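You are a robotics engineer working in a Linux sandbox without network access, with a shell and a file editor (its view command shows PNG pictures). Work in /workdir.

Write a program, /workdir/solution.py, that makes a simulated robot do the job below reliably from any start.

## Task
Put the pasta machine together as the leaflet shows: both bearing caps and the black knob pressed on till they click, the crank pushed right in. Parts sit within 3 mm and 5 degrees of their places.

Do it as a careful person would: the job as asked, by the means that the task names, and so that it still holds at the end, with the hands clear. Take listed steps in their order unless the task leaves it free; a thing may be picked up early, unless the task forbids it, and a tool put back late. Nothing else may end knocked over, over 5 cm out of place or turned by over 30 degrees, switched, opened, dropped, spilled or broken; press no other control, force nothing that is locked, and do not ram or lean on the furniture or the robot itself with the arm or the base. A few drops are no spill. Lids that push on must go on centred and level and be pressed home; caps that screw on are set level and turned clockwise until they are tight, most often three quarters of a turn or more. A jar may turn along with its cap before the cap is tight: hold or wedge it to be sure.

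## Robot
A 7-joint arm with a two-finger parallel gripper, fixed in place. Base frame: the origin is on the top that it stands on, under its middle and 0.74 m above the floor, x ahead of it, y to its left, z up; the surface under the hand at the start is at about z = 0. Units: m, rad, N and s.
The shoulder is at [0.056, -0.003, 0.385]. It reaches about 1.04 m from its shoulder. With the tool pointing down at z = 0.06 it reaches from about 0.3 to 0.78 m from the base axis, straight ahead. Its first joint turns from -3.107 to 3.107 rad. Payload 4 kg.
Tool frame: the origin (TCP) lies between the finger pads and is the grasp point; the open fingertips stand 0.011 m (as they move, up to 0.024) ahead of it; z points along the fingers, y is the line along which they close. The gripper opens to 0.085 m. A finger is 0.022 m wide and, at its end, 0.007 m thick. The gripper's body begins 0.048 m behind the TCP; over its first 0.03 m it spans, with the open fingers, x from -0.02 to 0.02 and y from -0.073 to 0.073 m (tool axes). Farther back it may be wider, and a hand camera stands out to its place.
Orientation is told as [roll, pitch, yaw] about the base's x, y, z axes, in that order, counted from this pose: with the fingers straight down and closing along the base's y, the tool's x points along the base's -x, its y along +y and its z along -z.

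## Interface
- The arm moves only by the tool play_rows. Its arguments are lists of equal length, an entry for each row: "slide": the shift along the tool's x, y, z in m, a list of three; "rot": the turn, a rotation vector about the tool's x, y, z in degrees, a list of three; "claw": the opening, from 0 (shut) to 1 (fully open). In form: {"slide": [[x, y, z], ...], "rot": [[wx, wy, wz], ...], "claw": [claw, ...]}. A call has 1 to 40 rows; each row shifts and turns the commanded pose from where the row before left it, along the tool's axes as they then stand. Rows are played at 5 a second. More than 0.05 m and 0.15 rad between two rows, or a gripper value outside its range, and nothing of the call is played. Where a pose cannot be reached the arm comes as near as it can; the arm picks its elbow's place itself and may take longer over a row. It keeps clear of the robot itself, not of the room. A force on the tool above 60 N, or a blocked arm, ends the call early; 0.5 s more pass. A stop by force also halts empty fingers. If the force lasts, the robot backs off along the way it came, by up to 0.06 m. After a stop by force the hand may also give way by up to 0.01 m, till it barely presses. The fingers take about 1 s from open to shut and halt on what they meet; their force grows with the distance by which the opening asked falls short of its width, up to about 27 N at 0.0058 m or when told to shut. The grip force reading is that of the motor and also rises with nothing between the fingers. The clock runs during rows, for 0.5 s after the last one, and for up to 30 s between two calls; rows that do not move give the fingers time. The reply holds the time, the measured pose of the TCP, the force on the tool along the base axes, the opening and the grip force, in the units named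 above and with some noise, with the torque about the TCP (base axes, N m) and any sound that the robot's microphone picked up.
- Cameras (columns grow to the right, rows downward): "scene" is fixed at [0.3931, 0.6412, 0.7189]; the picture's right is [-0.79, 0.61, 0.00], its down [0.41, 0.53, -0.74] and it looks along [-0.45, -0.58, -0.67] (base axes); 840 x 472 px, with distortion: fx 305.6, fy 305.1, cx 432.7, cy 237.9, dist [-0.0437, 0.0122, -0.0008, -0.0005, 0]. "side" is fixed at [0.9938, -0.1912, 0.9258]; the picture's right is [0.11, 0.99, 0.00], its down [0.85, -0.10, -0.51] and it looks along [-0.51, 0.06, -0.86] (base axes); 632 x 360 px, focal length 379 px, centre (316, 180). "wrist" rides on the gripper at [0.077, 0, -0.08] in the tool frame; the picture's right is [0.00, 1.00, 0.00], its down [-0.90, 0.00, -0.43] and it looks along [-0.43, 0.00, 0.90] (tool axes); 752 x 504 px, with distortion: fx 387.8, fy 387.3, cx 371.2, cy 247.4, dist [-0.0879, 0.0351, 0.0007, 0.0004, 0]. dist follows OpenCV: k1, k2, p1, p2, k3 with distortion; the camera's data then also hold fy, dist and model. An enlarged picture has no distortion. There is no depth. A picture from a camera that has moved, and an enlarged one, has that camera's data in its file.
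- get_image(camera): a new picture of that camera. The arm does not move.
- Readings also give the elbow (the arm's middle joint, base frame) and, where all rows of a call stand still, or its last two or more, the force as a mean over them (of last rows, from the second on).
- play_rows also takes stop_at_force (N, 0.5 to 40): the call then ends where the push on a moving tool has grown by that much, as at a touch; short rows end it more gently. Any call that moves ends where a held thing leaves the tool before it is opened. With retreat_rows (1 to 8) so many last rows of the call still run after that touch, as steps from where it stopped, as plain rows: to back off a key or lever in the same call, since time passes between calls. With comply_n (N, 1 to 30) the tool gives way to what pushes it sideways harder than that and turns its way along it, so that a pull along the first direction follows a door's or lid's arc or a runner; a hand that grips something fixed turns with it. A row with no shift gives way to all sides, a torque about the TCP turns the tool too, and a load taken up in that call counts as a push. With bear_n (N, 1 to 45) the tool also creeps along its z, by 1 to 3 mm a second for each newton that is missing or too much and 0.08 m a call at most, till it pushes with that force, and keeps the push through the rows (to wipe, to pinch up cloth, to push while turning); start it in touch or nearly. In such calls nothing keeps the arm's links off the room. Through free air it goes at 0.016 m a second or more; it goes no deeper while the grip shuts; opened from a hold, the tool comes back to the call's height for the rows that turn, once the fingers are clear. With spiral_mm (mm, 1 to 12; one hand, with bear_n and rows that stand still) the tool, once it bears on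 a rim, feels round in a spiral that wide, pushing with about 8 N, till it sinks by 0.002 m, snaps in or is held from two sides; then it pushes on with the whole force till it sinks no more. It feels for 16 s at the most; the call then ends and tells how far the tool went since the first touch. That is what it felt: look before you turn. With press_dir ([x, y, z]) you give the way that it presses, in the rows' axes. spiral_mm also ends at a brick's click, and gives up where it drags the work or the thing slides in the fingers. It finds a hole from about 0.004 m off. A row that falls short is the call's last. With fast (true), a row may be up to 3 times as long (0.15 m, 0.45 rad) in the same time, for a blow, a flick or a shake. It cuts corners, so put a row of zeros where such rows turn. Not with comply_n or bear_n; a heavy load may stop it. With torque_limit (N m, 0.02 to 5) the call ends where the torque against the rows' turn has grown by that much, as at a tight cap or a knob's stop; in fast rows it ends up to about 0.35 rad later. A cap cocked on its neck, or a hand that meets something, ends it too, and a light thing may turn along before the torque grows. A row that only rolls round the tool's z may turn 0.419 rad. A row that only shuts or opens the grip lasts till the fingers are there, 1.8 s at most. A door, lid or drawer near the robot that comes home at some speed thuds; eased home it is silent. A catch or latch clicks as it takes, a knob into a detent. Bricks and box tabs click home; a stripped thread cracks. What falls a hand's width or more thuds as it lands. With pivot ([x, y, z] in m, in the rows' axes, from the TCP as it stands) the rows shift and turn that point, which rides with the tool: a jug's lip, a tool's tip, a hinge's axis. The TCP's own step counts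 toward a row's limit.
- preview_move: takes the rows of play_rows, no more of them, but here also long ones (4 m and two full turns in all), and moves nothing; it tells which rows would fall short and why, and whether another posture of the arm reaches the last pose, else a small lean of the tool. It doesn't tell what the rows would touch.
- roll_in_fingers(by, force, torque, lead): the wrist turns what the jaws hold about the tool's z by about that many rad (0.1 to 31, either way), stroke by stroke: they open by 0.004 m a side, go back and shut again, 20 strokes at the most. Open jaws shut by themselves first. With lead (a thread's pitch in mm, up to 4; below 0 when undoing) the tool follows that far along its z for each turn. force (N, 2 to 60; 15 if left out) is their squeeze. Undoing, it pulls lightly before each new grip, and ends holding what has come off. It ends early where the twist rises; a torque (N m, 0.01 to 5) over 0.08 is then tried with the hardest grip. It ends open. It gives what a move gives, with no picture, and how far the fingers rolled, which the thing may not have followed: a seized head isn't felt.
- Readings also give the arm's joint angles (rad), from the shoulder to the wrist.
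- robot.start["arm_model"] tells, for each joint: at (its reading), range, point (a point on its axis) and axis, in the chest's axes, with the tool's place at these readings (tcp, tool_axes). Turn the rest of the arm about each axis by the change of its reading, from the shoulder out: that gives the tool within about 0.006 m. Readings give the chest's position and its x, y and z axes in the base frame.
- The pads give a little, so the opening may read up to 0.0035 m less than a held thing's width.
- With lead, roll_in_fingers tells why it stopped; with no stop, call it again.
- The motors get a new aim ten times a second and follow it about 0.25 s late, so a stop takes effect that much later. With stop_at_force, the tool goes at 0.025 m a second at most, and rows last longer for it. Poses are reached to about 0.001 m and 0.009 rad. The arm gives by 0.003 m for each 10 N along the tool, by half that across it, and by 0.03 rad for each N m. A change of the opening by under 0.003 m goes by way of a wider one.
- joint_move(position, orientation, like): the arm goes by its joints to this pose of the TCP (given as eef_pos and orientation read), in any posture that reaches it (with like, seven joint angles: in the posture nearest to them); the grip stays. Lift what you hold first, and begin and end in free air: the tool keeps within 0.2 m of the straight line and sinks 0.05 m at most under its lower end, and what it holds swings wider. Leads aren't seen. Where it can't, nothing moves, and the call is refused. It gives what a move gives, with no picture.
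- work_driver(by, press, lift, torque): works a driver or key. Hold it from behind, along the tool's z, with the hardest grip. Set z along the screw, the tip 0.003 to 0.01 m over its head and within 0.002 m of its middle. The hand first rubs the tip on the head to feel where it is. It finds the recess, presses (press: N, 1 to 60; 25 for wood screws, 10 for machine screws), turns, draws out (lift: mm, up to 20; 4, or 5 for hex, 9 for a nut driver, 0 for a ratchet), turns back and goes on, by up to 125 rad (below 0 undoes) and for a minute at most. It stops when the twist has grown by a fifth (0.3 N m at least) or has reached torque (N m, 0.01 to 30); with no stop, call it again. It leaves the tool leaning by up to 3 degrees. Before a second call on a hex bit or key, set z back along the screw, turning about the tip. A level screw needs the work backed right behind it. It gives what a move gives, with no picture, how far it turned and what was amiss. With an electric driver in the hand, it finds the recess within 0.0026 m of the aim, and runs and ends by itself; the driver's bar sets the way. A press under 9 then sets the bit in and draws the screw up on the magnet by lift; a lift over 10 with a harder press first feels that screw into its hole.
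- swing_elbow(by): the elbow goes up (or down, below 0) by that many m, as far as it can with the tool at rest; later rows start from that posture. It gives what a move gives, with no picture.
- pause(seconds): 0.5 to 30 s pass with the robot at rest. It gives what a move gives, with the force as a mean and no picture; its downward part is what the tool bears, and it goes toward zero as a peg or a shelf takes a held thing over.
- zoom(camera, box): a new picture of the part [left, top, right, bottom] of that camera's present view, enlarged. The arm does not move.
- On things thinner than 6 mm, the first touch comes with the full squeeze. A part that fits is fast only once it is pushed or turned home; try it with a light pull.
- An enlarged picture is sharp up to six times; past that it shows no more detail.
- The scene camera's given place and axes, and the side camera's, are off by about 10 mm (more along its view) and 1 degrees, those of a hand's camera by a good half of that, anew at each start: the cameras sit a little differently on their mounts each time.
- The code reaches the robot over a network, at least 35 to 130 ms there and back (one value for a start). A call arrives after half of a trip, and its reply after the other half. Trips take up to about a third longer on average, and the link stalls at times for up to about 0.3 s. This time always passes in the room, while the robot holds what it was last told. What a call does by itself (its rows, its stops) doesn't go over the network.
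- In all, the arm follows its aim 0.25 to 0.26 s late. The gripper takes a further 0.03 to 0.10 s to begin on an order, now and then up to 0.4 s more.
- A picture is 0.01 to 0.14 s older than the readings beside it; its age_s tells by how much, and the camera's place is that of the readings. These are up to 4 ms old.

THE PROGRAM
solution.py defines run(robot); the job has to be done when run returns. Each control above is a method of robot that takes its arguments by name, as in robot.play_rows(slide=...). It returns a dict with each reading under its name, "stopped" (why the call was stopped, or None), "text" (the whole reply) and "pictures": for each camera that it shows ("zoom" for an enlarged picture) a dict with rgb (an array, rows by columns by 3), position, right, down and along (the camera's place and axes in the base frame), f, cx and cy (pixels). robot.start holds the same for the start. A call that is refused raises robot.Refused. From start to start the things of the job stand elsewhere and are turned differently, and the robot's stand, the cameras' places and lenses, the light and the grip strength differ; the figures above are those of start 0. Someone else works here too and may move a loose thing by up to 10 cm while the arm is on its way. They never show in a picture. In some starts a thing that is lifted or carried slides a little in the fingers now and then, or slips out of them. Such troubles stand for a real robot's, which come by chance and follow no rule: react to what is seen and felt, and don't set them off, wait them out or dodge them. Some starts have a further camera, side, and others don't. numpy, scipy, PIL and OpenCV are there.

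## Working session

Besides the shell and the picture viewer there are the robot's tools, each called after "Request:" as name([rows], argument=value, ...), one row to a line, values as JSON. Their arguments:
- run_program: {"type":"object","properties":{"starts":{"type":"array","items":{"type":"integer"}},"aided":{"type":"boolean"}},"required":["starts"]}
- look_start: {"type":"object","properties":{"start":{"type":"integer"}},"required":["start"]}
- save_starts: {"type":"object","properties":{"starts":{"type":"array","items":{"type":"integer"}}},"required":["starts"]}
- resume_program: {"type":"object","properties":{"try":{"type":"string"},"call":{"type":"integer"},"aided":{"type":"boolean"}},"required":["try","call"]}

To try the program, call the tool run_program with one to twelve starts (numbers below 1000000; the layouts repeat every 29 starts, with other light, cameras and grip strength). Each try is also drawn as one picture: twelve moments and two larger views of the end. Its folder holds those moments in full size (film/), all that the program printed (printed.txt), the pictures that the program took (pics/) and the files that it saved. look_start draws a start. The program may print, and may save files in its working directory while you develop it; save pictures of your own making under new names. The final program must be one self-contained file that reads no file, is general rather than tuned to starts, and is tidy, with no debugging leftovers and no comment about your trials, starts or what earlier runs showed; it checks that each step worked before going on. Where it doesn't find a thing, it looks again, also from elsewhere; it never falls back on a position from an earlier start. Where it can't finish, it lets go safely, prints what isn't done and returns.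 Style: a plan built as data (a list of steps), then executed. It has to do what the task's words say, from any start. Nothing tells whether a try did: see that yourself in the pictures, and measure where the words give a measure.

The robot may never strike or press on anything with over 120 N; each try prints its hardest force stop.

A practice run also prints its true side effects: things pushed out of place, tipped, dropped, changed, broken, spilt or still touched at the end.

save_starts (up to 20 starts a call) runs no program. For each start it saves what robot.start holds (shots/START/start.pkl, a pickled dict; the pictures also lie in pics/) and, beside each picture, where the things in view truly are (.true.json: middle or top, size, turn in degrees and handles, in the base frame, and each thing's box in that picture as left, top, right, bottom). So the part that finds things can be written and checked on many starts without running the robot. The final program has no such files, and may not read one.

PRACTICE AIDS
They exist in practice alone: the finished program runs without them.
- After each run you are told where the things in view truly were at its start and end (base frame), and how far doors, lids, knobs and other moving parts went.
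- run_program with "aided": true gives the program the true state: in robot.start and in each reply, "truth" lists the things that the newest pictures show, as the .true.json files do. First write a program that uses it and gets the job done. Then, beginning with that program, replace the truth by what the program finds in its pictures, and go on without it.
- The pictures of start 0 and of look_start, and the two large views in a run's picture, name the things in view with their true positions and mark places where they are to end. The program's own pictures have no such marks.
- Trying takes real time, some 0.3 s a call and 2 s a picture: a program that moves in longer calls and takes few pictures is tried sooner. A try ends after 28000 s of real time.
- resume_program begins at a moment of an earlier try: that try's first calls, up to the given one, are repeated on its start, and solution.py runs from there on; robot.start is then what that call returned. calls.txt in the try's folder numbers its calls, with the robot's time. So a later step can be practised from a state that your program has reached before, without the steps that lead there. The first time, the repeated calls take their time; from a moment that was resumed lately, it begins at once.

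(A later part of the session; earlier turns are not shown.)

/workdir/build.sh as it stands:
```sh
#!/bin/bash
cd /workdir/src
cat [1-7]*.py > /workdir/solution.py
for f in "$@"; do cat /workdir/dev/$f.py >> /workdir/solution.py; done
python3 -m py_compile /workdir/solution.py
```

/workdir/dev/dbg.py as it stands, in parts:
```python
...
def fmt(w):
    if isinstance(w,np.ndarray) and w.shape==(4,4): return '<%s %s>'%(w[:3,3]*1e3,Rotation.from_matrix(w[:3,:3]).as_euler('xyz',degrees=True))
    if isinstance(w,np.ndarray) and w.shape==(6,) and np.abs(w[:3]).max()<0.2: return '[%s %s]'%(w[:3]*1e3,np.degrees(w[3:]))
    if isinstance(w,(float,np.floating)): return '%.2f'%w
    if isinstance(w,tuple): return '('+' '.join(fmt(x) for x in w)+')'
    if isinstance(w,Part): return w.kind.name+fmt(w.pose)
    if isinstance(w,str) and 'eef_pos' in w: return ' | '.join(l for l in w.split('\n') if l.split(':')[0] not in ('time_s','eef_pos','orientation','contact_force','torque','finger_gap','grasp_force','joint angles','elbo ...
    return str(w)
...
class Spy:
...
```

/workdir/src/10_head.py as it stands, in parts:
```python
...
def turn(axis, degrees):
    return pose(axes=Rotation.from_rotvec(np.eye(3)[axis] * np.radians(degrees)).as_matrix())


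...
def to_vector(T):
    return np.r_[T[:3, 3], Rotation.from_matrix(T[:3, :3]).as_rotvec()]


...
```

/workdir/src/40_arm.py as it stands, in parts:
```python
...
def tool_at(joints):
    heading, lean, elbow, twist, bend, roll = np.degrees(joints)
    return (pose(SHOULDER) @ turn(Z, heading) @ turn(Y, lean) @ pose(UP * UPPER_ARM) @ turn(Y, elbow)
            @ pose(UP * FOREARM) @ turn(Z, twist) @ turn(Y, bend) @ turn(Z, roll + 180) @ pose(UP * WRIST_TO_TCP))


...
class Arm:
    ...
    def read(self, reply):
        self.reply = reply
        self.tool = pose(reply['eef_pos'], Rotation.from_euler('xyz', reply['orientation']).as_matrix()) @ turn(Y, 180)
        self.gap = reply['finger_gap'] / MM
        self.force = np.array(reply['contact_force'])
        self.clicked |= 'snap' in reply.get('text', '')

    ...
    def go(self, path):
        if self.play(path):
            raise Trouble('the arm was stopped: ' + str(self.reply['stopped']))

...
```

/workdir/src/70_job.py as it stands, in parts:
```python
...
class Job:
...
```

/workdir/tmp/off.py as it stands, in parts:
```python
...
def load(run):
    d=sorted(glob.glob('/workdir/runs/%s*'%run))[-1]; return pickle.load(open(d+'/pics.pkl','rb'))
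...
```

Request:
run_program(starts=[0,2,3,4,5,6,7,28], aided=true)

```text
start 0: the program ran to its end; ended at 703 s after 502 calls; force stops 0; side effects: none; picture: runs/019_start0/film.png
truly, at the start (base frame, m): crumb tray middle [0.391, 0.101, 0.01], turned 142.0 degrees; scraper middle [0.745, -0.231, 0.012], turned 124.0 degrees; steel roller middle [0.66, -0.338, 0.02], turned 40.0 degrees; scraper middle [0.703, -0.27, 0.012], turned 138.0 degrees; steel roller middle [0.615, -0.376, 0.02], turned 40.0 degrees; hopper middle [0.582, -0.459, 0.023], turned 129.0 degrees; hopper lid middle [0.325, 0.04, 0.017], turned 143.0 degrees; noodle attachment middle [0.223, 0.017, 0.026], turned 130.0 degrees; crank middle [0.187, -0.269, 0.009], turned 138.0 degrees; bearing cap middle [0.545, -0.098, 0.021], turned -151.0 degrees; bearing cap middle [0.571, -0.031, 0.021], turned -151.0 degrees; gap knob middle [0.623, -0.089, 0.01], turned -47.0 degrees; leaflet middle [0.394, -0.508, 0.133], turned 132.0 degrees; pasta machine frame middle [0.455, -0.172, 0.058], turned 135.0 degrees
truly, at the end (base frame, m): crumb tray middle [0.435, -0.179, 0.02], turned 135.0 degrees; scraper middle [0.444, -0.171, 0.078], turned 135.0 degrees; steel roller middle [0.444, -0.171, 0.095], turned -135.0 degrees; scraper middle [0.426, -0.19, 0.078], turned 135.0 degrees; steel roller middle [0.425, -0.19, 0.095], turned 45.0 degrees; hopper middle [0.435, -0.18, 0.136], turned 135.0 degrees; hopper lid middle [0.434, -0.18, 0.169], turned -45.0 degrees; noodle attachment middle [0.486, -0.13, 0.066], turned 135.0 degrees; crank middle [0.329, -0.054, 0.056], turned 135.0 degrees; bearing cap middle [0.494, -0.24, 0.122], turned 135.0 degrees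; bearing cap middle [0.376, -0.121, 0.122], turned 135.0 degrees; gap knob middle [0.523, -0.269, 0.105], turned -76.0 degrees; pasta machine frame middle [0.455, -0.172, 0.058], turned 135.0 degrees; roller rest middle [0.637, -0.357, 0.007], turned 130.0 degrees; leaflet middle [0.394, -0.508, 0.133], turned 132.0 degrees

start 2: the program ran to its end; ended at 605 s after 425 calls; force stops 0; side effects: mill crank is still touched; picture: runs/019_start2/film.png
truly, at the start (base frame, m): crumb tray middle [0.358, 0.158, 0.01], turned 138.0 degrees; scraper middle [0.754, -0.272, 0.012], turned 131.0 degrees; steel roller middle [0.689, -0.342, 0.02], turned 42.0 degrees; scraper middle [0.716, -0.288, 0.012], turned 135.0 degrees; steel roller middle [0.644, -0.382, 0.02], turned 42.0 degrees; hopper middle [0.537, -0.459, 0.023], turned 148.0 degrees; hopper lid middle [0.292, 0.069, 0.017], turned 135.0 degrees; noodle attachment middle [0.23, 0.018, 0.026], turned 139.0 degrees; crank middle [0.182, -0.157, 0.009], turned 139.0 degrees; bearing cap middle [0.617, -0.086, 0.021], turned -163.0 degrees; bearing cap middle [0.515, -0.006, 0.021], turned -113.0 degrees; gap knob middle [0.637, -0.185, 0.01], turned -69.0 degrees; pasta machine frame middle [0.455, -0.172, 0.058], turned 135.0 degrees; roller rest middle [0.667, -0.362, 0.007], turned 132.0 degrees
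truly, at the end (base frame, m): crumb tray middle [0.434, -0.18, 0.02], turned 135.0 degrees; scraper middle [0.444, -0.171, 0.078], turned -45.0 degrees; steel roller middle [0.445, -0.171, 0.095], turned -135.0 degrees; scraper middle [0.426, -0.191, 0.078], turned 135.0 degrees; steel roller middle [0.426, -0.191, 0.095], turned 45.0 degrees; hopper middle [0.435, -0.18, 0.136], turned 135.0 degrees; hopper lid middle [0.435, -0.179, 0.169], turned 135.0 degrees; noodle attachment middle [0.485, -0.129, 0.066], turned 135.0 degrees; crank middle [0.182, -0.157, 0.038], turned 139.0 degrees; bearing cap middle [0.376, -0.121, 0.122], turned 135.0 degrees; bearing cap middle [0.494, -0.24, 0.122], turned 135.0 degrees; gap knob middle [0.637, -0.185, 0.01], turned -69.0 degrees; pasta machine frame middle [0.455, -0.172, 0.058], turned 135.0 degrees; leaflet middle [0.313, -0.515, 0.133], turned 143.0 degrees
TROUBLE crank right into its socket there is no clear way
GAVE UP there is no clear way

start 3: the program ran to its end; ended at 294 s after 197 calls; force stops 0; side effects: none; picture: runs/019_start3/film.png
truly, at the start (base frame, m): crumb tray middle [0.342, 0.151, 0.01], turned 125.0 degrees; scraper middle [0.781, -0.273, 0.012], turned 149.0 degrees; steel roller middle [0.666, -0.322, 0.02], turned 48.0 degrees; scraper middle [0.718, -0.297, 0.012], turned 134.0 degrees; steel roller middle [0.625, -0.367, 0.02], turned 48.0 degrees; hopper middle [0.599, -0.474, 0.023], turned 128.0 degrees; hopper lid middle [0.331, 0.029, 0.017], turned 131.0 degrees; noodle attachment middle [0.238, 0.003, 0.026], turned 133.0 degrees; crank middle [0.136, -0.2, 0.009], turned 144.0 degrees; bearing cap middle [0.554, -0.073, 0.021], turned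 -129.0 degrees; bearing cap middle [0.438, 0.029, 0.021], turned -147.0 degrees; gap knob middle [0.645, -0.112, 0.01], turned -47.0 degrees; pasta machine frame middle [0.455, -0.173, 0.058], turned 135.0 degrees
truly, at the end (base frame, m): crumb tray middle [0.434, -0.18, 0.02], turned -44.0 degrees; scraper middle [0.444, -0.17, 0.078], turned -45.0 degrees; steel roller middle [0.666, -0.322, 0.02], turned 48.0 degrees; scraper middle [0.425, -0.19, 0.078], turned 135.0 degrees; steel roller middle [0.425, -0.19, 0.095], turned 45.0 degrees; hopper middle [0.599, -0.474, 0.023], turned 128.0 degrees; hopper lid middle [0.331, 0.029, 0.017], turned 131.0 degrees; noodle attachment middle [0.238, 0.003, 0.026], turned 133.0 degrees; crank middle [0.136, -0.2, 0.009], turned 144.0 degrees; bearing cap middle [0.554, -0.073, 0.021], turned -129.0 degrees; bearing cap middle [0.438, 0.029, 0.021], turned -147.0 degrees; gap knob middle [0.645, -0.112, 0.01], turned -47.0 degrees; pasta machine frame middle [0.455, -0.173, 0.058], turned 135.0 degrees; roller rest middle [0.646, -0.344, 0.007], turned 138.0 degrees; leaflet middle [0.399, -0.564, 0.133], turned 128.0 degrees
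TROUBLE front roller into its slots there is no way to hold it
GAVE UP there is no way to hold it

start 4: the program ran to its end; ended at 620 s after 437 calls; force stops 0; side effects: mill crank is still touched; picture: runs/019_start4/film.png
truly, at the start (base frame, m): crumb tray middle [0.377, 0.093, 0.01], turned 136.0 degrees; scraper middle [0.78, -0.252, 0.012], turned 137.0 degrees; steel roller middle [0.659, -0.342, 0.02], turned 43.0 degrees; scraper middle [0.73, -0.277, 0.012], turned 134.0 degrees; steel roller middle [0.614, -0.382, 0.02], turned 43.0 degrees; hopper middle [0.584, -0.46, 0.023], turned 134.0 degrees; hopper lid middle [0.326, 0.016, 0.017], turned 133.0 degrees; noodle attachment middle [0.25, -0.024, 0.026], turned 134.0 degrees; crank middle [0.198, -0.252, 0.009], turned 135.0 degrees; bearing cap middle [0.565, -0.051, 0.021], turned -137.0 degrees; bearing cap middle [0.466, -0.01, 0.021], turned -145.0 degrees; gap knob middle [0.616, -0.089, 0.01], turned -25.0 degrees; pasta machine frame middle [0.455, -0.172, 0.058], turned 135.0 degrees
truly, at the end (base frame, m): crumb tray middle [0.436, -0.181, 0.02], turned 135.0 degrees; scraper middle [0.445, -0.171, 0.078], turned -45.0 degrees; steel roller middle [0.444, -0.171, 0.095], turned -135.0 degrees; scraper middle [0.425, -0.19, 0.078], turned 135.0 degrees; steel roller middle [0.425, -0.19, 0.095], turned 45.0 degrees; hopper middle [0.435, -0.181, 0.136], turned 135.0 degrees; hopper lid middle [0.434, -0.18, 0.169], turned -45.0 degrees; noodle attachment middle [0.486, -0.13, 0.066], turned 135.0 degrees; crank middle [0.285, -0.057, 0.08], turned 135.0 degrees; bearing cap middle [0.376, -0.121, 0.122], turned 135.0 degrees; bearing cap middle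 [0.494, -0.24, 0.122], turned 137.0 degrees; gap knob middle [0.616, -0.089, 0.01], turned -25.0 degrees; pasta machine frame middle [0.455, -0.172, 0.058], turned 135.0 degrees
TROUBLE front scraper into its slots the arm was stopped: stopped in row 8: the held thing left the tool; the commanded pose is now the measured one
TROUBLE crank right into its socket the arm was stopped: stopped in row 25: the arm was blocked (upper arm on something outside); the commanded pose is now the measured one
GAVE UP the arm was stopped: stopped in row 25: the arm was blocked (upper arm on something outside); the commanded pose is now the measured one

start 5: the program ran to its end; ended at 544 s after 402 calls; force stops 0; side effects: mill crank is still touched; picture: runs/019_start5/film.png
truly, at the start (base frame, m): crumb tray middle [0.372, 0.121, 0.01], turned 130.0 degrees; scraper middle [0.767, -0.26, 0.012], turned 142.0 degrees; steel roller middle [0.656, -0.343, 0.02], turned 55.0 degrees; scraper middle [0.715, -0.307, 0.012], turned 140.0 degrees; steel roller middle [0.622, -0.391, 0.02], turned 55.0 degrees; hopper middle [0.482, -0.378, 0.023], turned 134.0 degrees; hopper lid middle [0.313, 0.043, 0.017], turned 133.0 degrees; noodle attachment middle [0.242, 0.008, 0.026], turned 135.0 degrees; crank middle [0.182, -0.107, 0.009], turned 114.0 degrees; bearing cap middle [0.588, -0.085, 0.021], turned -135.0 degrees; bearing cap middle [0.473, 0.033, 0.021], turned -142.0 degrees; gap knob middle [0.682, -0.157, 0.01], turned -70.0 degrees; pasta machine frame middle [0.455, -0.173, 0.058], turned 135.0 degrees
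truly, at the end (base frame, m): crumb tray middle [0.436, -0.181, 0.02], turned 135.0 degrees; scraper middle [0.444, -0.171, 0.078], turned -45.0 degrees; steel roller middle [0.444, -0.171, 0.095], turned -135.0 degrees; scraper middle [0.426, -0.191, 0.078], turned 135.0 degrees; steel roller middle [0.426, -0.19, 0.095], turned 45.0 degrees; hopper middle [0.436, -0.18, 0.137], turned 135.0 degrees; hopper lid middle [0.436, -0.18, 0.169], turned 135.0 degrees; noodle attachment middle [0.485, -0.129, 0.066], turned 135.0 degrees; crank middle [0.182, -0.107, 0.035], turned 114.0 degrees; bearing cap middle [0.375, -0.121, 0.122], turned 135.0 degrees; bearing cap middle [0.495, -0.24, 0.123], turned 135.0 degrees; gap knob middle [0.682, -0.157, 0.01], turned -70.0 degrees; pasta machine frame middle [0.455, -0.173, 0.058], turned 135.0 degrees; leaflet middle [0.34, -0.481, 0.133], turned 134.0 degrees
TROUBLE crank right into its socket there is no clear way
GAVE UP there is no clear way

start 6: the program ran to its end; ended at 599 s after 437 calls; force stops 0; side effects: mill noodles is still touched; picture: runs/019_start6/film.png
truly, at the start (base frame, m): crumb tray middle [0.211, 0.336, 0.01], turned -170.0 degrees; scraper middle [0.693, 0.378, 0.012], turned 179.0 degrees; steel roller middle [0.687, 0.227, 0.02], turned 98.0 degrees; scraper middle [0.687, 0.311, 0.012], turned 169.0 degrees; steel roller middle [0.696, 0.168, 0.02], turned 98.0 degrees; hopper middle [0.622, 0.039, 0.023], turned 177.0 degrees; hopper lid middle [0.122, 0.251, 0.017], turned -180.0 degrees; noodle attachment middle [0.192, 0.157, 0.026], turned 167.0 degrees; crank middle [0.286, -0.025, 0.009], turned -148.0 degrees; bearing cap middle [0.47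, 0.345, 0.021], turned -118.0 degrees; bearing cap middle [0.352, 0.318, 0.021], turned -76.0 degrees; gap knob middle [0.54, 0.356, 0.01], turned -4.0 degrees; pasta machine frame middle [0.444, 0.2, 0.058], turned -180.0 degrees; roller rest middle [0.692, 0.198, 0.007], turned -172.0 degrees; leaflet middle [0.642, -0.132, 0.133], turned 173.0 degrees
truly, at the end (base frame, m): crumb tray middle [0.435, 0.179, 0.02], turned 180.0 degrees; scraper middle [0.435, 0.193, 0.078], turned -180.0 degrees; steel roller middle [0.436, 0.193, 0.095], turned -90.0 degrees; scraper middle [0.434, 0.166, 0.078], turned -180.0 degrees; steel roller middle [0.435, 0.166, 0.095], turned 90.0 degrees; hopper middle [0.435, 0.18, 0.136], turned 180.0 degrees; hopper lid middle [0.435, 0.18, 0.169], turned 180.0 degrees; noodle attachment middle [0.195, 0.156, 0.055], turned 166.0 degrees; crank middle [0.286, -0.025, 0.009], turned -148.0 degrees; bearing cap middle [0.351, 0.18, 0.122], turned 179.0 degrees; bearing cap middle [0.519, 0.18, 0.122], turned 179.0 degrees; gap knob middle [0.54, 0.356, 0.01], turned -4.0 degrees; pasta machine frame middle [0.444, 0.2, 0.058], turned -180.0 degrees
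TROUBLE front scraper into its slots the arm was stopped: stopped in row 11: the held thing left the tool; the commanded pose is now the measured one
TROUBLE noodle attachment onto the front pins there is no clear way
GAVE UP there is no clear way

start 7: the program ran to its end; ended at 684 s after 506 calls; force stops 0; side effects: none; picture: runs/019_start7/film.png
truly, at the start (base frame, m): crumb tray middle [0.415, 0.103, 0.01], turned 135.0 degrees; scraper middle [0.751, -0.246, 0.012], turned 133.0 degrees; steel roller middle [0.666, -0.322, 0.02], turned 51.0 degrees; scraper middle [0.716, -0.274, 0.012], turned 138.0 degrees; steel roller middle [0.629, -0.368, 0.02], turned 51.0 degrees; hopper middle [0.586, -0.484, 0.023], turned 146.0 degrees; hopper lid middle [0.325, 0.03, 0.017], turned 129.0 degrees; noodle attachment middle [0.192, 0.022, 0.026], turned 131.0 degrees; crank middle [0.158, -0.211, 0.009], turned 167.0 degrees; bearing cap middle [0.587, -0.059, 0.021], turned -149.0 degrees; bearing cap middle [0.497, -0.025, 0.021], turned -126.0 degrees; gap knob middle [0.675, -0.142, 0.01], turned -52.0 degrees
truly, at the end (base frame, m): crumb tray middle [0.435, -0.18, 0.02], turned 135.0 degrees; scraper middle [0.444, -0.17, 0.078], turned 135.0 degrees; steel roller middle [0.445, -0.171, 0.095], turned -135.0 degrees; scraper middle [0.426, -0.19, 0.078], turned 135.0 degrees; steel roller middle [0.425, -0.19, 0.095], turned 45.0 degrees; hopper middle [0.435, -0.18, 0.136], turned 135.0 degrees; hopper lid middle [0.436, -0.18, 0.169], turned -45.0 degrees; noodle attachment middle [0.486, -0.129, 0.066], turned 135.0 degrees; crank middle [0.329, -0.056, 0.056], turned 135.0 degrees; bearing cap middle [0.376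, -0.121, 0.122], turned 135.0 degrees; bearing cap middle [0.494, -0.24, 0.122], turned 135.0 degrees; gap knob middle [0.523, -0.269, 0.105], turned -74.0 degrees; pasta machine frame middle [0.455, -0.172, 0.058], turned 135.0 degrees; roller rest middle [0.648, -0.344, 0.007], turned 141.0 degrees; leaflet middle [0.362, -0.516, 0.133], turned 132.0 degrees

start 28: the program ran to its end; ended at 135 s after 85 calls; force stops 0; side effects: mill tray is still touched; picture: runs/019_start28/film.png
truly, at the start (base frame, m): crumb tray middle [0.397, 0.168, 0.01], turned 134.0 degrees; scraper middle [0.797, -0.208, 0.012], turned 125.0 degrees; steel roller middle [0.707, -0.333, 0.02], turned 44.0 degrees; scraper middle [0.719, -0.265, 0.012], turned 131.0 degrees; steel roller middle [0.664, -0.375, 0.02], turned 44.0 degrees; hopper middle [0.594, -0.41, 0.023], turned 135.0 degrees; hopper lid middle [0.354, 0.046, 0.017], turned 134.0 degrees; noodle attachment middle [0.217, 0.061, 0.026], turned 140.0 degrees; crank middle [0.177, -0.189, 0.009], turned 163.0 degrees; bearing cap middle [0.623, -0.072, 0.021], turned -105.0 degrees; bearing cap middle [0.475, 0.044, 0.021], turned -156.0 degrees; gap knob middle [0.691, -0.1, 0.01], turned -79.0 degrees; pasta machine frame middle [0.491, -0.137, 0.058], turned 135.0 degrees; roller rest middle [0.686, -0.354, 0.007], turned 134.0 degrees; leaflet middle [0.492, -0.554, 0.133], turned 142.0 degrees
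truly, at the end (base frame, m): crumb tray middle [0.47, -0.145, 0.021], turned -45.0 degrees; scraper middle [0.797, -0.208, 0.012], turned 125.0 degrees; steel roller middle [0.707, -0.333, 0.02], turned 44.0 degrees; scraper middle [0.719, -0.265, 0.012], turned 131.0 degrees; steel roller middle [0.664, -0.375, 0.02], turned 44.0 degrees; hopper middle [0.594, -0.41, 0.023], turned 135.0 degrees; hopper lid middle [0.354, 0.046, 0.017], turned 134.0 degrees; noodle attachment middle [0.217, 0.061, 0.026], turned 140.0 degrees; crank middle [0.177, -0.189, 0.009], turned 163.0 degrees; bearing cap middle [0.623, -0.072, 0.021], turned -105.0 degrees; bearing cap middle [0.475, 0.044, 0.021], turned -156.0 degrees; gap knob middle [0.691, -0.1, 0.01], turned -79.0 degrees; pasta machine frame middle [0.491, -0.137, 0.058], turned 135.0 degrees; roller rest middle [0.686, -0.354, 0.007], turned 134.0 degrees; leaflet middle [0.492, -0.554, 0.133], turned 142.0 degrees
TROUBLE crumb tray between the rails it does not go in
GAVE UP it does not go in
```

```bash
cd /workdir; for s in 0 2 3 4 5 6 7 28; do echo "== $s"; grep -E -B3 -A1 "TROUBLE|MOVED" runs/019_start$s/log.txt | cut -c1-300; done; grep -E "regrip|level|pushed|seated crank" runs/019_start{0,7}/log.txt | cut -c1-250
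```

```text
== 0
== 2
 419 599s look crank<[ 253.65 -170.07    5.08] [ -2.4   -4.79 139.27]> 0.78 #94
 423 604s closed 9.80 29.60 [ 0.2 -0.1  0.2] [[-0.22 -0.02 -0.52] [-0.03 -0.13 -0.08]] [-0.8   0.92 -0.04  2.4  -0.3   0.01  0.36]
 425 605s held crank<[ 253.38 -170.43   34.72] [ -2.32  -4.52 139.05]> #95 0.76 [[-0.08 -0.19 -0.07] [-0.22 -0.06  0.23]] 0.78 [[-0.07 -0.18  0.43] [-0.95  0.46  0.31]] 9.80 [ 0.  -0.1 -1. ]
 425 605s TROUBLE there is no clear way <[167.33 124.75  57.  ] [-177.43    9.58 -175.52]> 
 425 605s TROUBLE there is no clear way
== 3
 197 293s seated steel roller<[ 424.64 -189.87   95.46] [ -0.2    0.16 135.08]> 0.85 [[0.59 0.18 0.25] [-0.21  0.14  0.05]]
 197 293s === state 4
 197 293s STEP front roller into its slots [('steel roller', array([-263.52,  -63.42,   19.73]), 48.0, 90), ('steel roller', array([ 0.25, 13.52, 94.79]), 45.0, 90), ('pasta machine frame', array([ -8.95, -19.71,  57.79]), 135.0, 0)]
 197 293s TROUBLE there is no way to hold it <[  0.64 -14.61 173.79] [-179.87   20.1   -90.24]> 
 197 293s TROUBLE there is no way to hold it
== 4
 125 195s closed 15.80 40.20 [1.  0.  0.5] [[-0.49  0.57  0.27] [-0.16  0.28 -0.03]] [-0.26  1.45  0.26  0.47 -0.19  1.07 -0.4 ]
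 127 196s held scraper<[ 780.45 -252.86   29.46] [ -0.07   0.12 137.08]> #23 0.53 [[-0.16  0.61  0.01] [0.08 0.09 0.02]] 0.53 [[-0.2   0.54  0.94] [0.16 1.02 0.08]] 15.80 [-1.2  0.  -0.2]
 127 196s travel 0.18 37
 128 199s TROUBLE the arm was stopped: stopped in row 8: the held thing left the tool; the commanded pose is now the measured one <[-294.58 -191.66  149.89] [ 179.6    -9.89 -177.88]> stopped in row 8: the held thing left the tool; the commanded pose is now the measured one
 131 203s truth [{'name': 'scraper', 'centre': [0.782, -0.253, 0.012], 'size': [0.182, 0.016, 0.024], 'yaw': 137.0, 'tilt': 0, 'foot_top_z': [0.0, 0.024]}, {'name': 'scraper', 'centre': [0.426, -0.189, 0.078], 'size': [0.182, 0.016, 0.024], 'yaw': 135.0, 'tilt': 0, 'foot_top_z': [0.066, 0.09]}]
--
 434 612s closed 10.10 40.80 [0.6 0.2 0.4] [[ 0.13 -0.21  0.54] [ 0.27 -0.01 -0.03]] [-0.91  0.91  0.05  2.13 -0.22  0.29  0.38]
 436 614s held crank<[ 267.38 -269.13   33.63] [ -1.23  -5.27 134.95]> #98 0.67 [[-0.38 -0.33 -0.07] [-0.15 -0.    0.2 ]] 0.76 [[-1.5  -0.12  2.14] [-1.29 -0.59  0.04]] 10.10 [ 0.2  0.1 -0.8]
 436 614s travel 0.15 17
 437 620s TROUBLE the arm was stopped: stopped in row 25: the arm was blocked (upper arm on something outside); the commanded pose is now the measured one <[163.87   6.31 120.38] [-134.67    1.8  -176.67]> the upper arm leant on something, up to 80 N | hardest press of base, trunk or arm so far: 77 
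 437 620s TROUBLE the arm was stopped: stopped in row 25: the arm was blocked (upper arm on something outside); the commanded pose is now the measured one
== 5
 397 539s look crank<[ 241.19 -150.62    5.12] [ -2.4   -4.79 114.08]> 0.70 #94
 400 543s closed 9.80 32.10 [ 0.   1.1 -0.3] [[ 0.3   0.38 -0.09] [ 0.17 -0.    0.03]] [-0.92  0.94 -0.13  2.4  -0.56  0.04  0.25]
 402 544s held crank<[ 240.16 -148.84   37.29] [ -3.52  -1.99 113.44]> #95 0.50 [[0.18 0.27 0.01] [ 0.09  0.02 -0.22]] 0.60 [[-1.72  0.02  0.26] [1.29 2.71 0.28]] 9.80 [-0.5 -0.6 -1.2]
 402 544s TROUBLE there is no clear way <[186.51 106.33  58.05] [-177.44   14.68  159.41]> 
 402 544s TROUBLE there is no clear way
== 6
 136 207s closed 15.90 37.00 [0.1 0.1 1. ] [[ 0.22  0.38 -1.28] [ 0.14 -0.27 -0.33]] [ 0.59  1.46  0.21  0.43 -0.18  1.19 -0.52]
 138 208s held scraper<[695.24 377.05  29.66] [  0.04   0.17 179.67]> #25 0.67 [[0.24 0.16 0.2 ] [-0.02  0.2  -0.2 ]] 0.67 [[0.24 0.14 0.48] [ 0.02  0.23 -0.21]] 15.90 [-1.2  0.  -0.5]
 138 208s travel 0.18 17
 139 212s TROUBLE the arm was stopped: stopped in row 11: the held thing left the tool; the commanded pose is now the measured one <[-254.21 -186.61  182.92] [-179.89   -4.69  179.75]> heard: thud | stopped in row 11: the held thing left the tool; the commanded pose is now the measured one
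 142 216s truth [{'name': 'scraper', 'centre': [0.692, 0.373, 0.012], 'size': [0.182, 0.016, 0.024], 'yaw': 178.0, 'tilt': 0, 'foot_top_z': [0.0, 0.024]}, {'name': 'scraper', 'centre': [0.434, 0.166, 0.078], 'size': [0.182, 0.016, 0.024], 'yaw': -180.0, 'tilt': 0, 'foot_top_z': [0.066, 0.09]}]
--
 430 590s look noodle attachment<[192.26 157.45  -0.21] [  0.03  -0.14 167.03]> 0.86 #92
 435 597s closed 47.90 36.20 [1.1 0.2 1.7] [[-0.16  0.18  0.13] [-0.33 -0.38  0.11]] [ 0.34  0.9  -0.21  2.4  -0.47  0.14 -0.24]
 437 599s held noodle attachment<[198.78 156.11  29.89] [ -0.51   8.01 166.44]> #93 0.36 [[0.24 0.02 0.12] [0.04 0.   0.24]] 0.81 [[-0.21  0.06  0.18] [0.38 7.46 0.16]] 47.90 [ 0.   2.5 -9.9]
 437 599s TROUBLE there is no clear way <[235.78  24.48  83.09] [179.82  19.83 166.62]> 
 437 599s TROUBLE there is no clear way
== 7
== 28
  83 132s settled [[0.19 0.45 5.16] [0.1  0.03 0.04]] [-0.25  0.87  0.15  1.98 -0.48  0.25  0.02]
  84 134s entered [[ 0.21 -0.05  1.67] [ 0.33 -0.14  0.03]] [0.9 0.4 0.1] stopped in row 5: TOUCH
  85 134s held crumb tray<[ 469.67 -144.38   11.83] [ -0.43   0.12 -44.9 ]> #14 0.94 [[-0.05  0.06 -0.03] [-0.1   0.05 -0.02]] 0.95 [[-0.05  0.   -0.09] [-1.06  0.04 -0.1 ]] 56.00 [0.9 0.4 0.1]
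  85 134s TROUBLE it does not go in <[-4.65  0.8  44.07] [-178.22   -3.64  179.93]> stopped in row 5: TOUCH
  85 134s TROUBLE it does not go in
runs/019_start0/log.txt: 442 623s seated crank<[365.81 -95.46  94.25] [-83.76   3.89 136.44]> 0.75 [[8.62 0.61 2.43] [ 6.19 -1.19  3.93]]
runs/019_start0/log.txt: 452 641s regrip 10.10 [1.3 2.9 0.5]  <[109.12 -11.07  94.39] [-89.95   3.86   1.4 ]>
runs/019_start0/log.txt: 455 643s level <[110.33 -12.57  94.12] [-90.21   0.07  -0.14]> [-3.3 -2.8 -5. ]
runs/019_start0/log.txt: 456 648s pushed <[101.86 -12.52  93.83] [-90.09  -0.16   0.17]> [-0.2  0.1 -0.5] stopped in row 18: TOUCH
runs/019_start0/log.txt: 457 648s pushed <[102.05 -13.14  93.88] [-90.63  -0.31  -0.26]>
runs/019_start0/log.txt: 464 659s seated crank<[371.88 -98.12  95.72] [-90.88   3.05 134.77]> 0.84 [[ 2.43 -0.86  0.02] [-0.87  0.25  3.02]]
runs/019_start7/log.txt: 446 605s seated crank<[369.34 -96.16  95.79] [-90.89   3.33 134.64]> 0.89 [[ 5.39 -0.57  0.03] [-0.89  0.41  3.32]]
runs/019_start7/log.txt: 456 624s regrip 10.10 [0.1 0.  0.7]  <[105.89 -13.47  95.57] [-90.01   3.32  -0.44]>
runs/019_start7/log.txt: 459 626s level <[105.53 -12.97  94.98] [-90.22  -0.29  -0.3 ]> [ 1.3 -0.5 -0.8]
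runs/019_start7/log.txt: 460 629s pushed <[101.38 -13.1   94.44] [-90.11  -0.46   0.12]> [ 0.5  1.1 -0.2] stopped in row 14: TOUCH
runs/019_start7/log.txt: 461 629s pushed <[101.38 -13.28  94.47] [-89.96  -0.5    0.49]>
runs/019_start7/log.txt: 469 642s seated crank<[371.96 -98.44  96.1 ] [-89.17   2.88 135.41]> 0.85 [[ 1.93 -0.88 -0.2 ] [ 0.81 -0.31  2.88]]
```

View /workdir/runs/019_start0/film.png

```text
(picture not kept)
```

```bash
cd /workdir && tail -n 8 runs/019_start4/calls.txt | cut -c1-200; grep -E "grip " runs/019_start4/log.txt | tail -1; ls runs/019_start4 | grep -v "^o" | tr '\n' ' '; for s in 0 2 3 4 5 6 7 28; do echo "== $s"; awk '/STEP crumb/,/STEP rear scr/' runs/019_start$s/log.txt | grep -E "entered|down|seated|local" | tail -n 4| cut -c1-150; done; grep -E "frame " runs/019_start*/log.txt | grep -v STEP | grep " 9 " | cut -c1-200
```

```text
430 608.3 s play_rows
431 609.1 s play_rows
432 609.9 s play_rows
433 610.9 s play_rows
434 612.1 s play_rows
435 613.5 s play_rows
436 613.6 s get_image
437 619.5 s play_rows
 421 594s grip (1.44 5.92) <[33.31 -0.   19.37] [180.   5. 180.]> [-0.95  0.91  2.13  0.05  0.28 -0.21] [-1.07  0.93  2.36  1.31  0.74 -1.68]
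calls.txt film film.png log.txt pics pics.pkl printed.txt solution.py state_0.pkl state_1.pkl state_10.pkl state_2.pkl state_3.pkl state_4.pkl state_5.pkl state_6.pkl state_7.pkl state_8.pkl state_9.pkl == 0
  56 98s entered [[ -0.36   0.61 101.  ] [ 0.38 -0.2  -0.06]] [ 0.2  0.6 -1. ] 
  63 107s entered [[ 0.17 -0.28  0.58] [ 0.1  -0.12 -0.08]] [-0.8  0.4  2.9] 
  65 109s down [[ 1.29 -0.52  0.89] [-0.16 -0.24 -0.07]] [-1.3  0.7  6.3] 
  73 120s seated crumb tray<[ 435.18 -179.17   10.46] [ -0.61   0.21 135.25]> 0.81 [[ 0.92 -0.85  0.44] [-0.61  0.18  0.21]]
== 2
  57 105s entered [[  0.62  -0.47 100.7 ] [-0.05 -0.44  0.07]] [ 0.2  0.4 -1.3] 
  66 117s entered [[0.56 0.39 0.81] [-0.04 -0.15 -0.22]] [-0.5  0.1  5.2] 
  68 118s down [[0.1  0.3  0.84] [ 0.16 -0.38  0.11]] [-1.9  1.5  8.9] 
  77 132s seated crumb tray<[ 434.46 -179.     10.51] [ -0.24   0.16 135.07]> 0.79 [[ 1.43 -0.26  0.27] [-0.23  0.15 -0.02]]
== 3
  57 112s entered [[  1.18   0.23 100.49] [ 0.24  0.26 -0.04]] [-0.2  0.2 -0.5] 
  63 121s entered [[0.64 0.41 0.65] [-0.02 -0.22 -0.12]] [-0.8  0.7  3.6] 
  65 123s down [[ 0.87 -0.27  0.64] [-0.08 -0.4   0.19]] [-0.4  0.6  7. ] 
  74 136s seated crumb tray<[ 433.61 -182.54    8.39] [  0.71   0.21 135.82]> 0.61 [[-0.55  2.15 -1.92] [0.7  0.2  0.79]]
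== 4
  56 102s entered [[ -0.32   0.46 101.5 ] [-0.12  0.39 -0.02]] [ 0.   0.3 -1.1] 
  65 114s entered [[-0.6   0.19  0.71] [ 0.14  0.06 -0.17]] [ 0.7 -0.7  1.7] 
  67 115s down [[-0.74  0.08  0.46] [ 0.18 -0.1  -0.18]] [-1.2 -0.3  7.6] 
  76 128s seated crumb tray<[ 435.59 -180.28   10.85] [ -0.08   0.07 134.82]> 0.72 [[-0.46 -0.47  0.56] [-0.08  0.04 -0.16]]
== 5
  56 100s entered [[ -0.21  -0.15 100.9 ] [-0.07 -0.17 -0.21]] [ 0.9 -0.6 -0.7] 
  65 111s entered [[-0.38 -0.13  0.41] [ 0.21 -0.12  0.28]] [-0.4  0.4  4.2] 
  67 112s down [[ 0.01 -0.22  0.52] [ 0.13 -0.1   0.41]] [-1.1  0.9  6.8] 
  75 124s seated crumb tray<[ 435.99 -180.35    9.98] [ -0.3    0.2  135.49]> 0.79 [[-0.58 -0.47 -0.14] [-0.29  0.18  0.43]]
== 6
  65 113s entered [[ 0.34 -0.2   0.77] [-0.06 -0.07 -0.1 ]] [-1.  -0.9  5.3] 
  74 121s entered [[0.44 0.51 0.89] [ 0.1  -0.29 -0.18]] [-1.3  0.3  2.7] 
  76 122s down [[0.19 0.43 0.59] [-0.04 -0.1  -0.29]] [-1.1 -0.4  5.2] 
  85 137s seated crumb tray<[434.41 180.01   9.78] [  0.19   0.07 179.91]> 0.82 [[ 0.66  0.18 -0.05] [ 0.2   0.06 -0.14]]
== 7
  55 96s entered [[  0.08   0.17 100.3 ] [-0.15 -0.03  0.21]] [ 0.3  0.5 -0.4] 
  61 105s entered [[-0.21 -0.25  0.65] [0.16 0.04 0.03]] [-0.1 -1.1  1.6] 
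  63 106s down [[ 0.65 -0.21  0.67] [ 0.21 -0.18  0.06]] [-1.5  1.5  5.4] 
  72 119s seated crumb tray<[ 434.77 -179.75   10.71] [  0.1   -0.03 135.09]> 0.80 [[ 0.56 -0.5   0.37] [ 0.09 -0.04  0.01]]
== 28
  63 116s entered [[ 0.27 -0.03  1.32] [ 0.29 -0.11  0.09]] [-0.8 -0.7  4.5] 
  69 121s entered [[-0.53 -0.57  1.41] [ 0.1  -0.07 -0.02]] [-1.9  0.5  5.1] 
  78 129s entered [[-0.19  0.48  1.5 ] [ 0.32 -0.11  0.07]] [-0.3  0.7  1.2] stopped in row 5: TOUCH
  84 134s entered [[ 0.21 -0.05  1.67] [ 0.33 -0.14  0.03]] [0.9 0.4 0.1] stopped in row 5: TOUCH
runs/019_start0/log.txt:  30 66s frame 9 <[ 435.23 -180.43   -0.09] [ -0.     0.03 135.04]> [[  1.56  -2.58 -10.43] [ 0.31  0.24 -0.38]] 0.77
runs/019_start2/log.txt:  33 71s frame 9 <[ 435.29 -180.19    0.15] [ -0.01   0.01 135.09]> [[-3.17  0.27  2.86] [ 0.18  0.07 -0.25]] 0.79
runs/019_start28/log.txt:  31 68s frame 9 <[ 469.86 -144.53    0.03] [  0.    -0.03 135.06]> [[-1.09  0.89  7.74] [ 0.34 -0.27 -0.85]] 0.84
runs/019_start3/log.txt:  31 68s frame 9 <[ 434.74 -180.64    0.21] [  0.01   0.02 135.03]> [[0.74 2.67 4.2 ] [-0.16  0.79  0.46]] 0.76
runs/019_start4/log.txt:  30 68s frame 9 <[ 434.94 -180.29    0.19] [  0.     0.02 134.99]> [[ 2.48 -0.88 10.19] [0.3  0.72 0.4 ]] 0.83
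runs/019_start5/log.txt:  30 68s frame 9 <[ 435.25 -180.27    0.02] [ -0.01   0.01 135.06]> [[0.5  0.64 9.67] [0.7  0.06 0.03]] 0.78
runs/019_start6/log.txt:  29 66s frame 9 <[435.07 180.19  -0.27] [  -0.01    0.   -179.95]> [[  4.37  -0.5  -11.72] [ 0.32 -0.44 -0.36]] 0.85
runs/019_start7/log.txt:  31 66s frame 9 <[ 434.81 -180.5     0.25] [  0.01   0.01 135.08]> [[ 2.77 -0.29  4.54] [ 0.23 -0.03 -0.56]] 0.86
```

```bash
cd /workdir && python3 - <<'E'
import cv2,glob,numpy as np
fs=[sorted(glob.glob('runs/019_start%d/film/*'%s)) for s in (4,6)]
print(fs[0])
E
grep -E "press|click|snap" runs/019_start*/log.txt | grep -v STEP| cut -c1-170; grep -h -E "seated (noodle|bearing|hopper)" runs/019_start*/log.txt | sed 's/<.*>//' | sort -k4,5 | cut -c1-120
```

```text
['runs/019_start4/film/00_0s.png', 'runs/019_start4/film/01_36s.png', 'runs/019_start4/film/02_69s.png', 'runs/019_start4/film/03_95s.png', 'runs/019_start4/film/04_120s.png', 'runs/019_start4/film/05_155s.png', 'runs/019_start4/film/06_211s.png', 'runs/019_start4/film/07_271s.png', 'runs/019_start4/film/08_337s.png', 'runs/019_start4/film/09_421s.png', 'runs/019_start4/film/10_523s.png', 'runs/019_start4/film/11_620s.png']
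runs/019_start0/log.txt: 250 348s press [[-0.12 -0.69  0.56] [-0.29  0.11  0.11]] [-1.   0.4  3.4] heard: snap | stopped in row 33: TOUCH
runs/019_start0/log.txt: 291 400s press [[ 0.21 -0.89  0.37] [-0.08  0.12 -0.43]] [-0.1  0.3  2.4] heard: snap | stopped in row 28: TOUCH
runs/019_start0/log.txt: 494 693s down [[ 0.1  -0.03  0.46] [ 0.11  0.15 -0.11]] [1.2 2.4 5.2] heard: snap
runs/019_start2/log.txt: 257 382s press [[-1.47 -0.55  0.96] [ 0.17 -0.11 -0.12]] [-1.3  0.9  3.4] heard: snap | stopped in row 33: TOUCH
runs/019_start2/log.txt: 297 434s press [[-0.73 -1.3   0.83] [-0.    0.29 -0.06]] [0.6 1.5 4.6] heard: snap | stopped in row 28: TOUCH
runs/019_start4/log.txt: 272 391s press [[-0.17 -0.28  0.93] [-0.06  0.06 -0.  ]] [-0.9  0.6  3.2] heard: snap | stopped in row 33: TOUCH
runs/019_start4/log.txt: 308 441s press [[-0.1  -0.81  1.16] [-0.11  0.29 -0.  ]] [ 0.1 -0.7  2. ] heard: snap | stopped in row 28: TOUCH
runs/019_start4/log.txt: 437 620s TROUBLE the arm was stopped: stopped in row 25: the arm was blocked (upper arm on something outside); the commanded pose is now the meas
runs/019_start5/log.txt: 243 339s open 62.00 [ 0.9 -1.5 -0.1] heard: snap
runs/019_start5/log.txt: 279 386s press [[ 0.01 -0.68  0.99] [ 0.12 -0.    0.29]] [-1.  -0.1  3.9] heard: snap | stopped in row 29: TOUCH
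runs/019_start6/log.txt: 302 418s press [[-0.32 -1.16  0.64] [-0.27  0.    0.23]] [-0.4  0.2  3.1] heard: snap | stopped in row 33: TOUCH
runs/019_start6/log.txt: 344 473s press [[ 0.11 -0.4   0.52] [-0.  0. -0.]] [ 0.  -1.   3.4] heard: snap | stopped in row 28: TOUCH
runs/019_start7/log.txt: 252 345s press [[-0.06 -0.85  0.96] [0.06 0.23 0.4 ]] [-1.3  1.2  3.7] heard: snap | stopped in row 34: TOUCH
runs/019_start7/log.txt: 292 395s press [[ 0.06 -0.08  1.03] [-0.06  0.4  -0.  ]] [-0.2 -0.8  3.4] heard: snap | stopped in row 29: TOUCH
runs/019_start7/log.txt: 498 674s down [[-0.39  0.08  1.21] [0.25 0.31 0.3 ]] [0.  1.  0.5] heard: snap | stopped in row 6: TOUCH
 249 348s seated bearing cap 0.96 [[-0.58 -0.03  0.4 ] [-0.19  0.68 -0.63]]
 256 357s seated bearing cap 0.97 [[-0.08 -0.1  -0.48] [-0.32  0.23 -0.59]]
 258 354s seated bearing cap 0.96 [[-0.14  0.18 -0.61] [0.26 0.79 0.17]]
 263 391s seated bearing cap 0.92 [[ 0.25 -0.26 -0.2 ] [-0.47  0.1  -0.17]]
 278 400s seated bearing cap 0.91 [[-0.11  0.03 -0.61] [0.11 0.26 1.85]]
 285 395s seated bearing cap 0.87 [[-0.23 -0.16 -0.56] [-0.15  0.79  0.03]]
 297 409s seated bearing cap 0.89 [[-0.53  0.1  -0.97] [0.34 1.1  0.36]]
 298 404s seated bearing cap 0.94 [[-0.49 -0.05 -0.59] [0.26 1.28 0.27]]
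 303 444s seated bearing cap 0.88 [[-0.48 -0.03 -0.87] [0.01 1.75 0.69]]
 308 427s seated bearing cap 0.96 [[-0.02 -0.24 -0.74] [-0.53  0.41 -1.14]]
 314 450s seated bearing cap 0.90 [[-0.56 -0.26 -0.54] [-0.35  1.54  0.1 ]]
 350 482s seated bearing cap 0.92 [[-0.47  0.3  -0.5 ] [-0.53  1.39 -0.51]]
 349 495s seated hopper 0.90 [[ 0.11  0.42 -0.23] [ 0.1  -0.04  0.05]]
 388 532s seated hopper 0.90 [[-0.01  0.51 -0.14] [-0.03 -0.03  0.16]]
 334 454s seated hopper 0.93 [[0.14 0.13 0.1 ] [-0.03  0.06 -0.12]]
 321 438s seated hopper 0.94 [[-0.66 -0.74  0.58] [-0.17  0.39  0.06]]
 334 448s seated hopper 0.94 [[-0.29  0.22 -0.27] [ 0.17 -0.08  0.01]]
 340 491s seated hopper 0.94 [[-0.16  0.34 -0.55] [ 0.    0.02 -0.01]]
 355 481s seated hopper lid 0.94 [[-0.3  -0.34  0.62] [ 0.05  0.42 -0.12]]
 371 507s seated hopper lid 0.95 [[ 0.83 -0.03  0.26] [0.22 0.11 0.42]]
 372 498s seated hopper lid 0.95 [[-0.31 -0.7   0.34] [ 0.3  -0.02  0.13]]
 375 537s seated hopper lid 0.96 [[ 0.72 -0.72  0.27] [0.13 0.08 0.06]]
 385 546s seated hopper lid 0.91 [[0.24 0.42 0.5 ] [ 0.27  0.   -0.31]]
 421 578s seated hopper lid 0.95 [[ 0.09 -0.18  0.01] [ 0.41 -0.01 -0.03]]
 389 525s seated noodle attachment 0.77 [[0.18 0.66 0.24] [-0.14 -0.05 -0.03]]
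 402 549s seated noodle attachment 0.87 [[-0.47  0.64 -0.28] [-0.12  0.02 -0.04]]
 408 543s seated noodle attachment 0.82 [[-0.59 -0.96  0.11] [-0.52 -0.09 -0.05]]
 410 585s seated noodle attachment 0.77 [[ 0.64  0.69 -0.42] [-0.17 -0.18 -0.07]]
 421 594s seated noodle attachment 0.76 [[-0.07  1.39 -0.63] [1.08 0.02 0.03]]
```

View /workdir/runs/019_start4/film/11_620s.png

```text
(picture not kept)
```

```bash
cd /workdir && cat runs/019_start4/printed.txt | tail -3; grep -h -E "closed|settled" runs/019_start*/log.txt | sed 's/.*\] \[\([^]]*\)\]$/\1/' | awk '{print $3}' | sort -n | awk '{a[NR]=$1} END{print a[1],a[2],a[3],a[int(NR/10)],a[int(NR/2)],a[int(NR*0.9)],a[NR-2],a[NR-1],a[NR]}'; python3 - <<'E'
import pickle
d=pickle.load(open('/workdir/shots/0/start.pkl','rb')); print(d['arm_model']); print(d.keys())
E
```

```text
TROUBLE front scraper into its slots the arm was stopped: stopped in row 8: the held thing left the tool; the commanded pose is now the measured one
TROUBLE crank right into its socket the arm was stopped: stopped in row 25: the arm was blocked (upper arm on something outside); the commanded pose is now the measured one
GAVE UP the arm was stopped: stopped in row 25: the arm was blocked (upper arm on something outside); the commanded pose is now the measured one
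-0.37 -0.32 -0.31 -0.24 0.09 0.28 0.39 0.43 0.45
{'at': [-0.90617, 0.20298, 0.08063, 1.7113, -0.0171, 1.22766, -2.15025], 'range': [[-3.05433, 3.05433], [-2.19911, 2.19911], [-3.05433, 3.05433], [0.03491, 2.53073], [-3.05433, 3.05433], [-2.04204, 2.04204], [-3.05433, 3.05433]], 'point': [[0.06, 0.0, -0.1283], [0.0558, -0.0033, 0.0], [0.0769, -0.0406, 0.2061], [0.1084, -0.0705, 0.4121], [0.2213, -0.2312, 0.3419], [0.2761, -0.3145, 0.3063], [0.2762, -0.3145, 0.1388]], 'axis': [[0.0, 0.0, 1.0], [0.7871, 0.6168, 0.0], [-0.1244, 0.1587, -0.9795], [0.8332, 0.5527, -0.0162], [-0.5161, 0.7878, 0.3361], [0.8365, 0.548, -0.0001], [-0.0001, 0.0003, 1.0]], 'slides': [False, False, False, False, False, False, False], 'tcp': [0.2763, -0.3145, -0.0032], 'tool_axes': [[-1.0, -0.0005, -0.0001], [-0.0005, 1.0, -0.0003], [0.0001, -0.0003, -1.0]]}
dict_keys(['stopped', 'text', 'time_s', 'eef_pos', 'orientation', 'contact_force', 'torque', 'finger_gap', 'grasp_force', 'joint angles', 'elbow', 'chest position', 'chest axes', 'pictures', 'arm_model'])
```

```bash
cd /workdir && cat > dev/x1.py <<'E'
def jm(job,q):
    T=tool_at(np.array(q)); R=Rotation.from_matrix((T@turn(Y,180))[:3,:3]).as_euler('xyz')
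    like=[q[0],q[1],0,q[2],q[3],q[4],q[5]]
    t0=job.arm.reply['time_s']; q0=np.array(job.arm.reply['joint angles'])
    try: job.arm.read(job.robot.joint_move(position=T[:3,3].tolist(),orientation=R.tolist(),like=[float(v) for v in like]))
    except job.robot.Refused as e: print('refused',e); return
    job.arm.aim=T
    print('%.1f s'%(job.arm.reply['time_s']-t0),np.array(like),np.array(job.arm.reply['joint angles']),'maxdq %.2f'%np.abs(q0-job.arm.reply['joint angles']).max(),fmt(to_vector(inv(T)@job.arm.tool)),fmt(job.arm.reply['text']))
def run(robot):
    spy=Spy(robot); job=Job(spy); JOB[0]=job
    print(robot.start['joint angles'])
    for q in [[-0.5,0.3,1.7,0,1.1,0.5],[0.3,0.3,1.7,0,1.1,-2.0],[0.3,0.5,1.9,0.1,0.6,2.5],[-0.8,0.5,2.1,1.3,0.7,-1.6],[-0.6,0.5,2.1,0,0.05,-1.6],[-0.5,0.55,2.1,0,0.15,-1.5],[-0.2,0.9,1.2,-1.3,0.9,0.6]]:
        jm(job,q)
        job.arm.go([job.arm.aim]); print('   ',fmt(to_vector(inv(job.arm.aim)@job.arm.tool)),np.array(job.arm.reply['joint angles']),job.arm.reply['elbow'])
E
./build.sh dbg x1
```

```text
(no output)
```

Request:
run_program(starts=[4], aided=true)

```text
start 4: the program ran to its end; ended at 63 s after 14 calls; force stops 0; side effects: none; picture: runs/020_start4/film.png
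truly, at the start (base frame, m): crumb tray middle [0.377, 0.093, 0.01], turned 136.0 degrees; scraper middle [0.78, -0.252, 0.012], turned 137.0 degrees; steel roller middle [0.659, -0.342, 0.02], turned 43.0 degrees; scraper middle [0.73, -0.277, 0.012], turned 134.0 degrees; steel roller middle [0.614, -0.382, 0.02], turned 43.0 degrees; hopper middle [0.584, -0.46, 0.023], turned 134.0 degrees; hopper lid middle [0.326, 0.016, 0.017], turned 133.0 degrees; noodle attachment middle [0.25, -0.024, 0.026], turned 134.0 degrees; crank middle [0.198, -0.252, 0.009], turned 135.0 degrees; bearing cap middle [0.565, -0.051, 0.021], turned -137.0 degrees; bearing cap middle [0.466, -0.01, 0.021], turned -145.0 degrees; gap knob middle [0.616, -0.089, 0.01], turned -25.0 degrees; pasta machine frame middle [0.455, -0.172, 0.058], turned 135.0 degrees
truly, at the end (base frame, m): crumb tray middle [0.377, 0.093, 0.01], turned 136.0 degrees; scraper middle [0.78, -0.252, 0.012], turned 137.0 degrees; steel roller middle [0.659, -0.342, 0.02], turned 43.0 degrees; scraper middle [0.73, -0.277, 0.012], turned 134.0 degrees; steel roller middle [0.614, -0.382, 0.02], turned 43.0 degrees; hopper middle [0.584, -0.46, 0.023], turned 134.0 degrees; hopper lid middle [0.326, 0.016, 0.017], turned 133.0 degrees; noodle attachment middle [0.25, -0.024, 0.026], turned 134.0 degrees; crank middle [0.198, -0.252, 0.009], turned 135.0 degrees; bearing cap middle [0.565, -0.051, 0.021], turned -137.0 degrees; bearing cap middle [0.466, -0.01, 0.021], turned -145.0 degrees; gap knob middle [0.616, -0.089, 0.01], turned -25.0 degrees; roller rest middle [0.637, -0.362, 0.007], turned 133.0 degrees; leaflet middle [0.441, -0.56, 0.133], turned 140.0 degrees; pasta machine frame middle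 [0.455, -0.172, 0.058], turned 135.0 degrees
[-0.22, 0.639, -0.878, 1.459, 0.499, 1.278, 2.436]
8.5 s [-0.5  0.3  0.   1.7  0.   1.1  0.5] [ 0.02  0.34  0.7   1.72 -0.25  1.13 -0.25] maxdq 2.68 [[-0.01  0.02 -0.42] [0.06 0.2  0.07]] 
    [[-0.04 -0.12 -0.32] [0.06 0.2  0.07]] [ 0.02  0.34  0.7   1.72 -0.25  1.13 -0.25] [0.2024, -0.0013, 0.7803]
10.3 s [ 0.3  0.3  0.   1.7  0.   1.1 -2. ] [-2.03 -0.67 -1.71  1.67  2.44 -1.37 -0.42] maxdq 2.69 [[-0.14 -0.31  0.27] [-0.07 -0.1   0.06]] 
    [[-0.08 -0.38  0.27] [-0.01  0.02  0.06]] [-2.03 -0.67 -1.71  1.68  2.44 -1.37 -0.42] [0.17, 0.2434, 0.7133]
10.7 s [0.3 0.5 0.  1.9 0.1 0.6 2.5] [-0.3   0.7  -0.91  1.88  0.76  0.76  3.02] maxdq 3.43 [[ 0.02  0.01 -0.09] [-0.09 -0.19 -0.15]] 
    [[-0.16  0.07  0.13] [-0.09 -0.19 -0.15]] [-0.3   0.7  -0.91  1.88  0.76  0.76  3.02] [0.3136, -0.0862, 0.7107]
14.6 s [-0.8  0.5  0.   2.1  1.3  0.7 -1.6] [-1.24  0.59 -0.61  2.08  2.16 -0.41 -1.8 ] maxdq 4.82 [[-0.09  0.23 -0.69] [-0.16  0.02  0.1 ]] 
    [[-0.11  0.4  -0.14] [-0.16 -0.03  0.02]] [-1.24  0.59 -0.61  2.08  2.16 -0.41 -1.79] [0.1301, -0.2191, 0.7366]
5.6 s [-0.6   0.5   0.    2.1   0.    0.05 -1.6 ] [-0.05  0.59  0.78  2.12  1.64 -0.42 -0.14] maxdq 1.66 [[-0.09 -0.23 -0.21] [-0.03  0.14  0.07]] 
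    [[-0.18 -0.18 -0.19] [-0.15  0.14  0.07]] [-0.05  0.59  0.78  2.12  1.64 -0.42 -0.14] [0.2982, -0.0208, 0.7287]
1.5 s [-0.5   0.55  0.    2.1   0.    0.15 -1.5 ] [ 0.14  0.72  0.95  2.12  1.77 -0.6  -0.38] maxdq 0.24 [[ 0.1  -0.19 -0.02] [-0.08  0.04  0.29]] 
    [[ 0.2  -0.07  0.13] [-0.07  0.17  0.27]] [ 0.14  0.72  0.95  2.12  1.77 -0.6  -0.38] [0.342, 0.031, 0.6995]
5.8 s [-0.2  0.9  0.   1.2 -1.3  0.9  0.6] [0.26 1.1  1.07 1.23 0.03 0.52 0.12] maxdq 1.75 [[-0.19 -0.36 -0.31] [-0.19  0.16 -0.15]] 
    [[-0.21  0.09 -0.37] [-0.19  0.16 -0.15]] [0.26 1.1  1.07 1.23 0.03 0.52 0.12] [0.4263, 0.089, 0.571]
```

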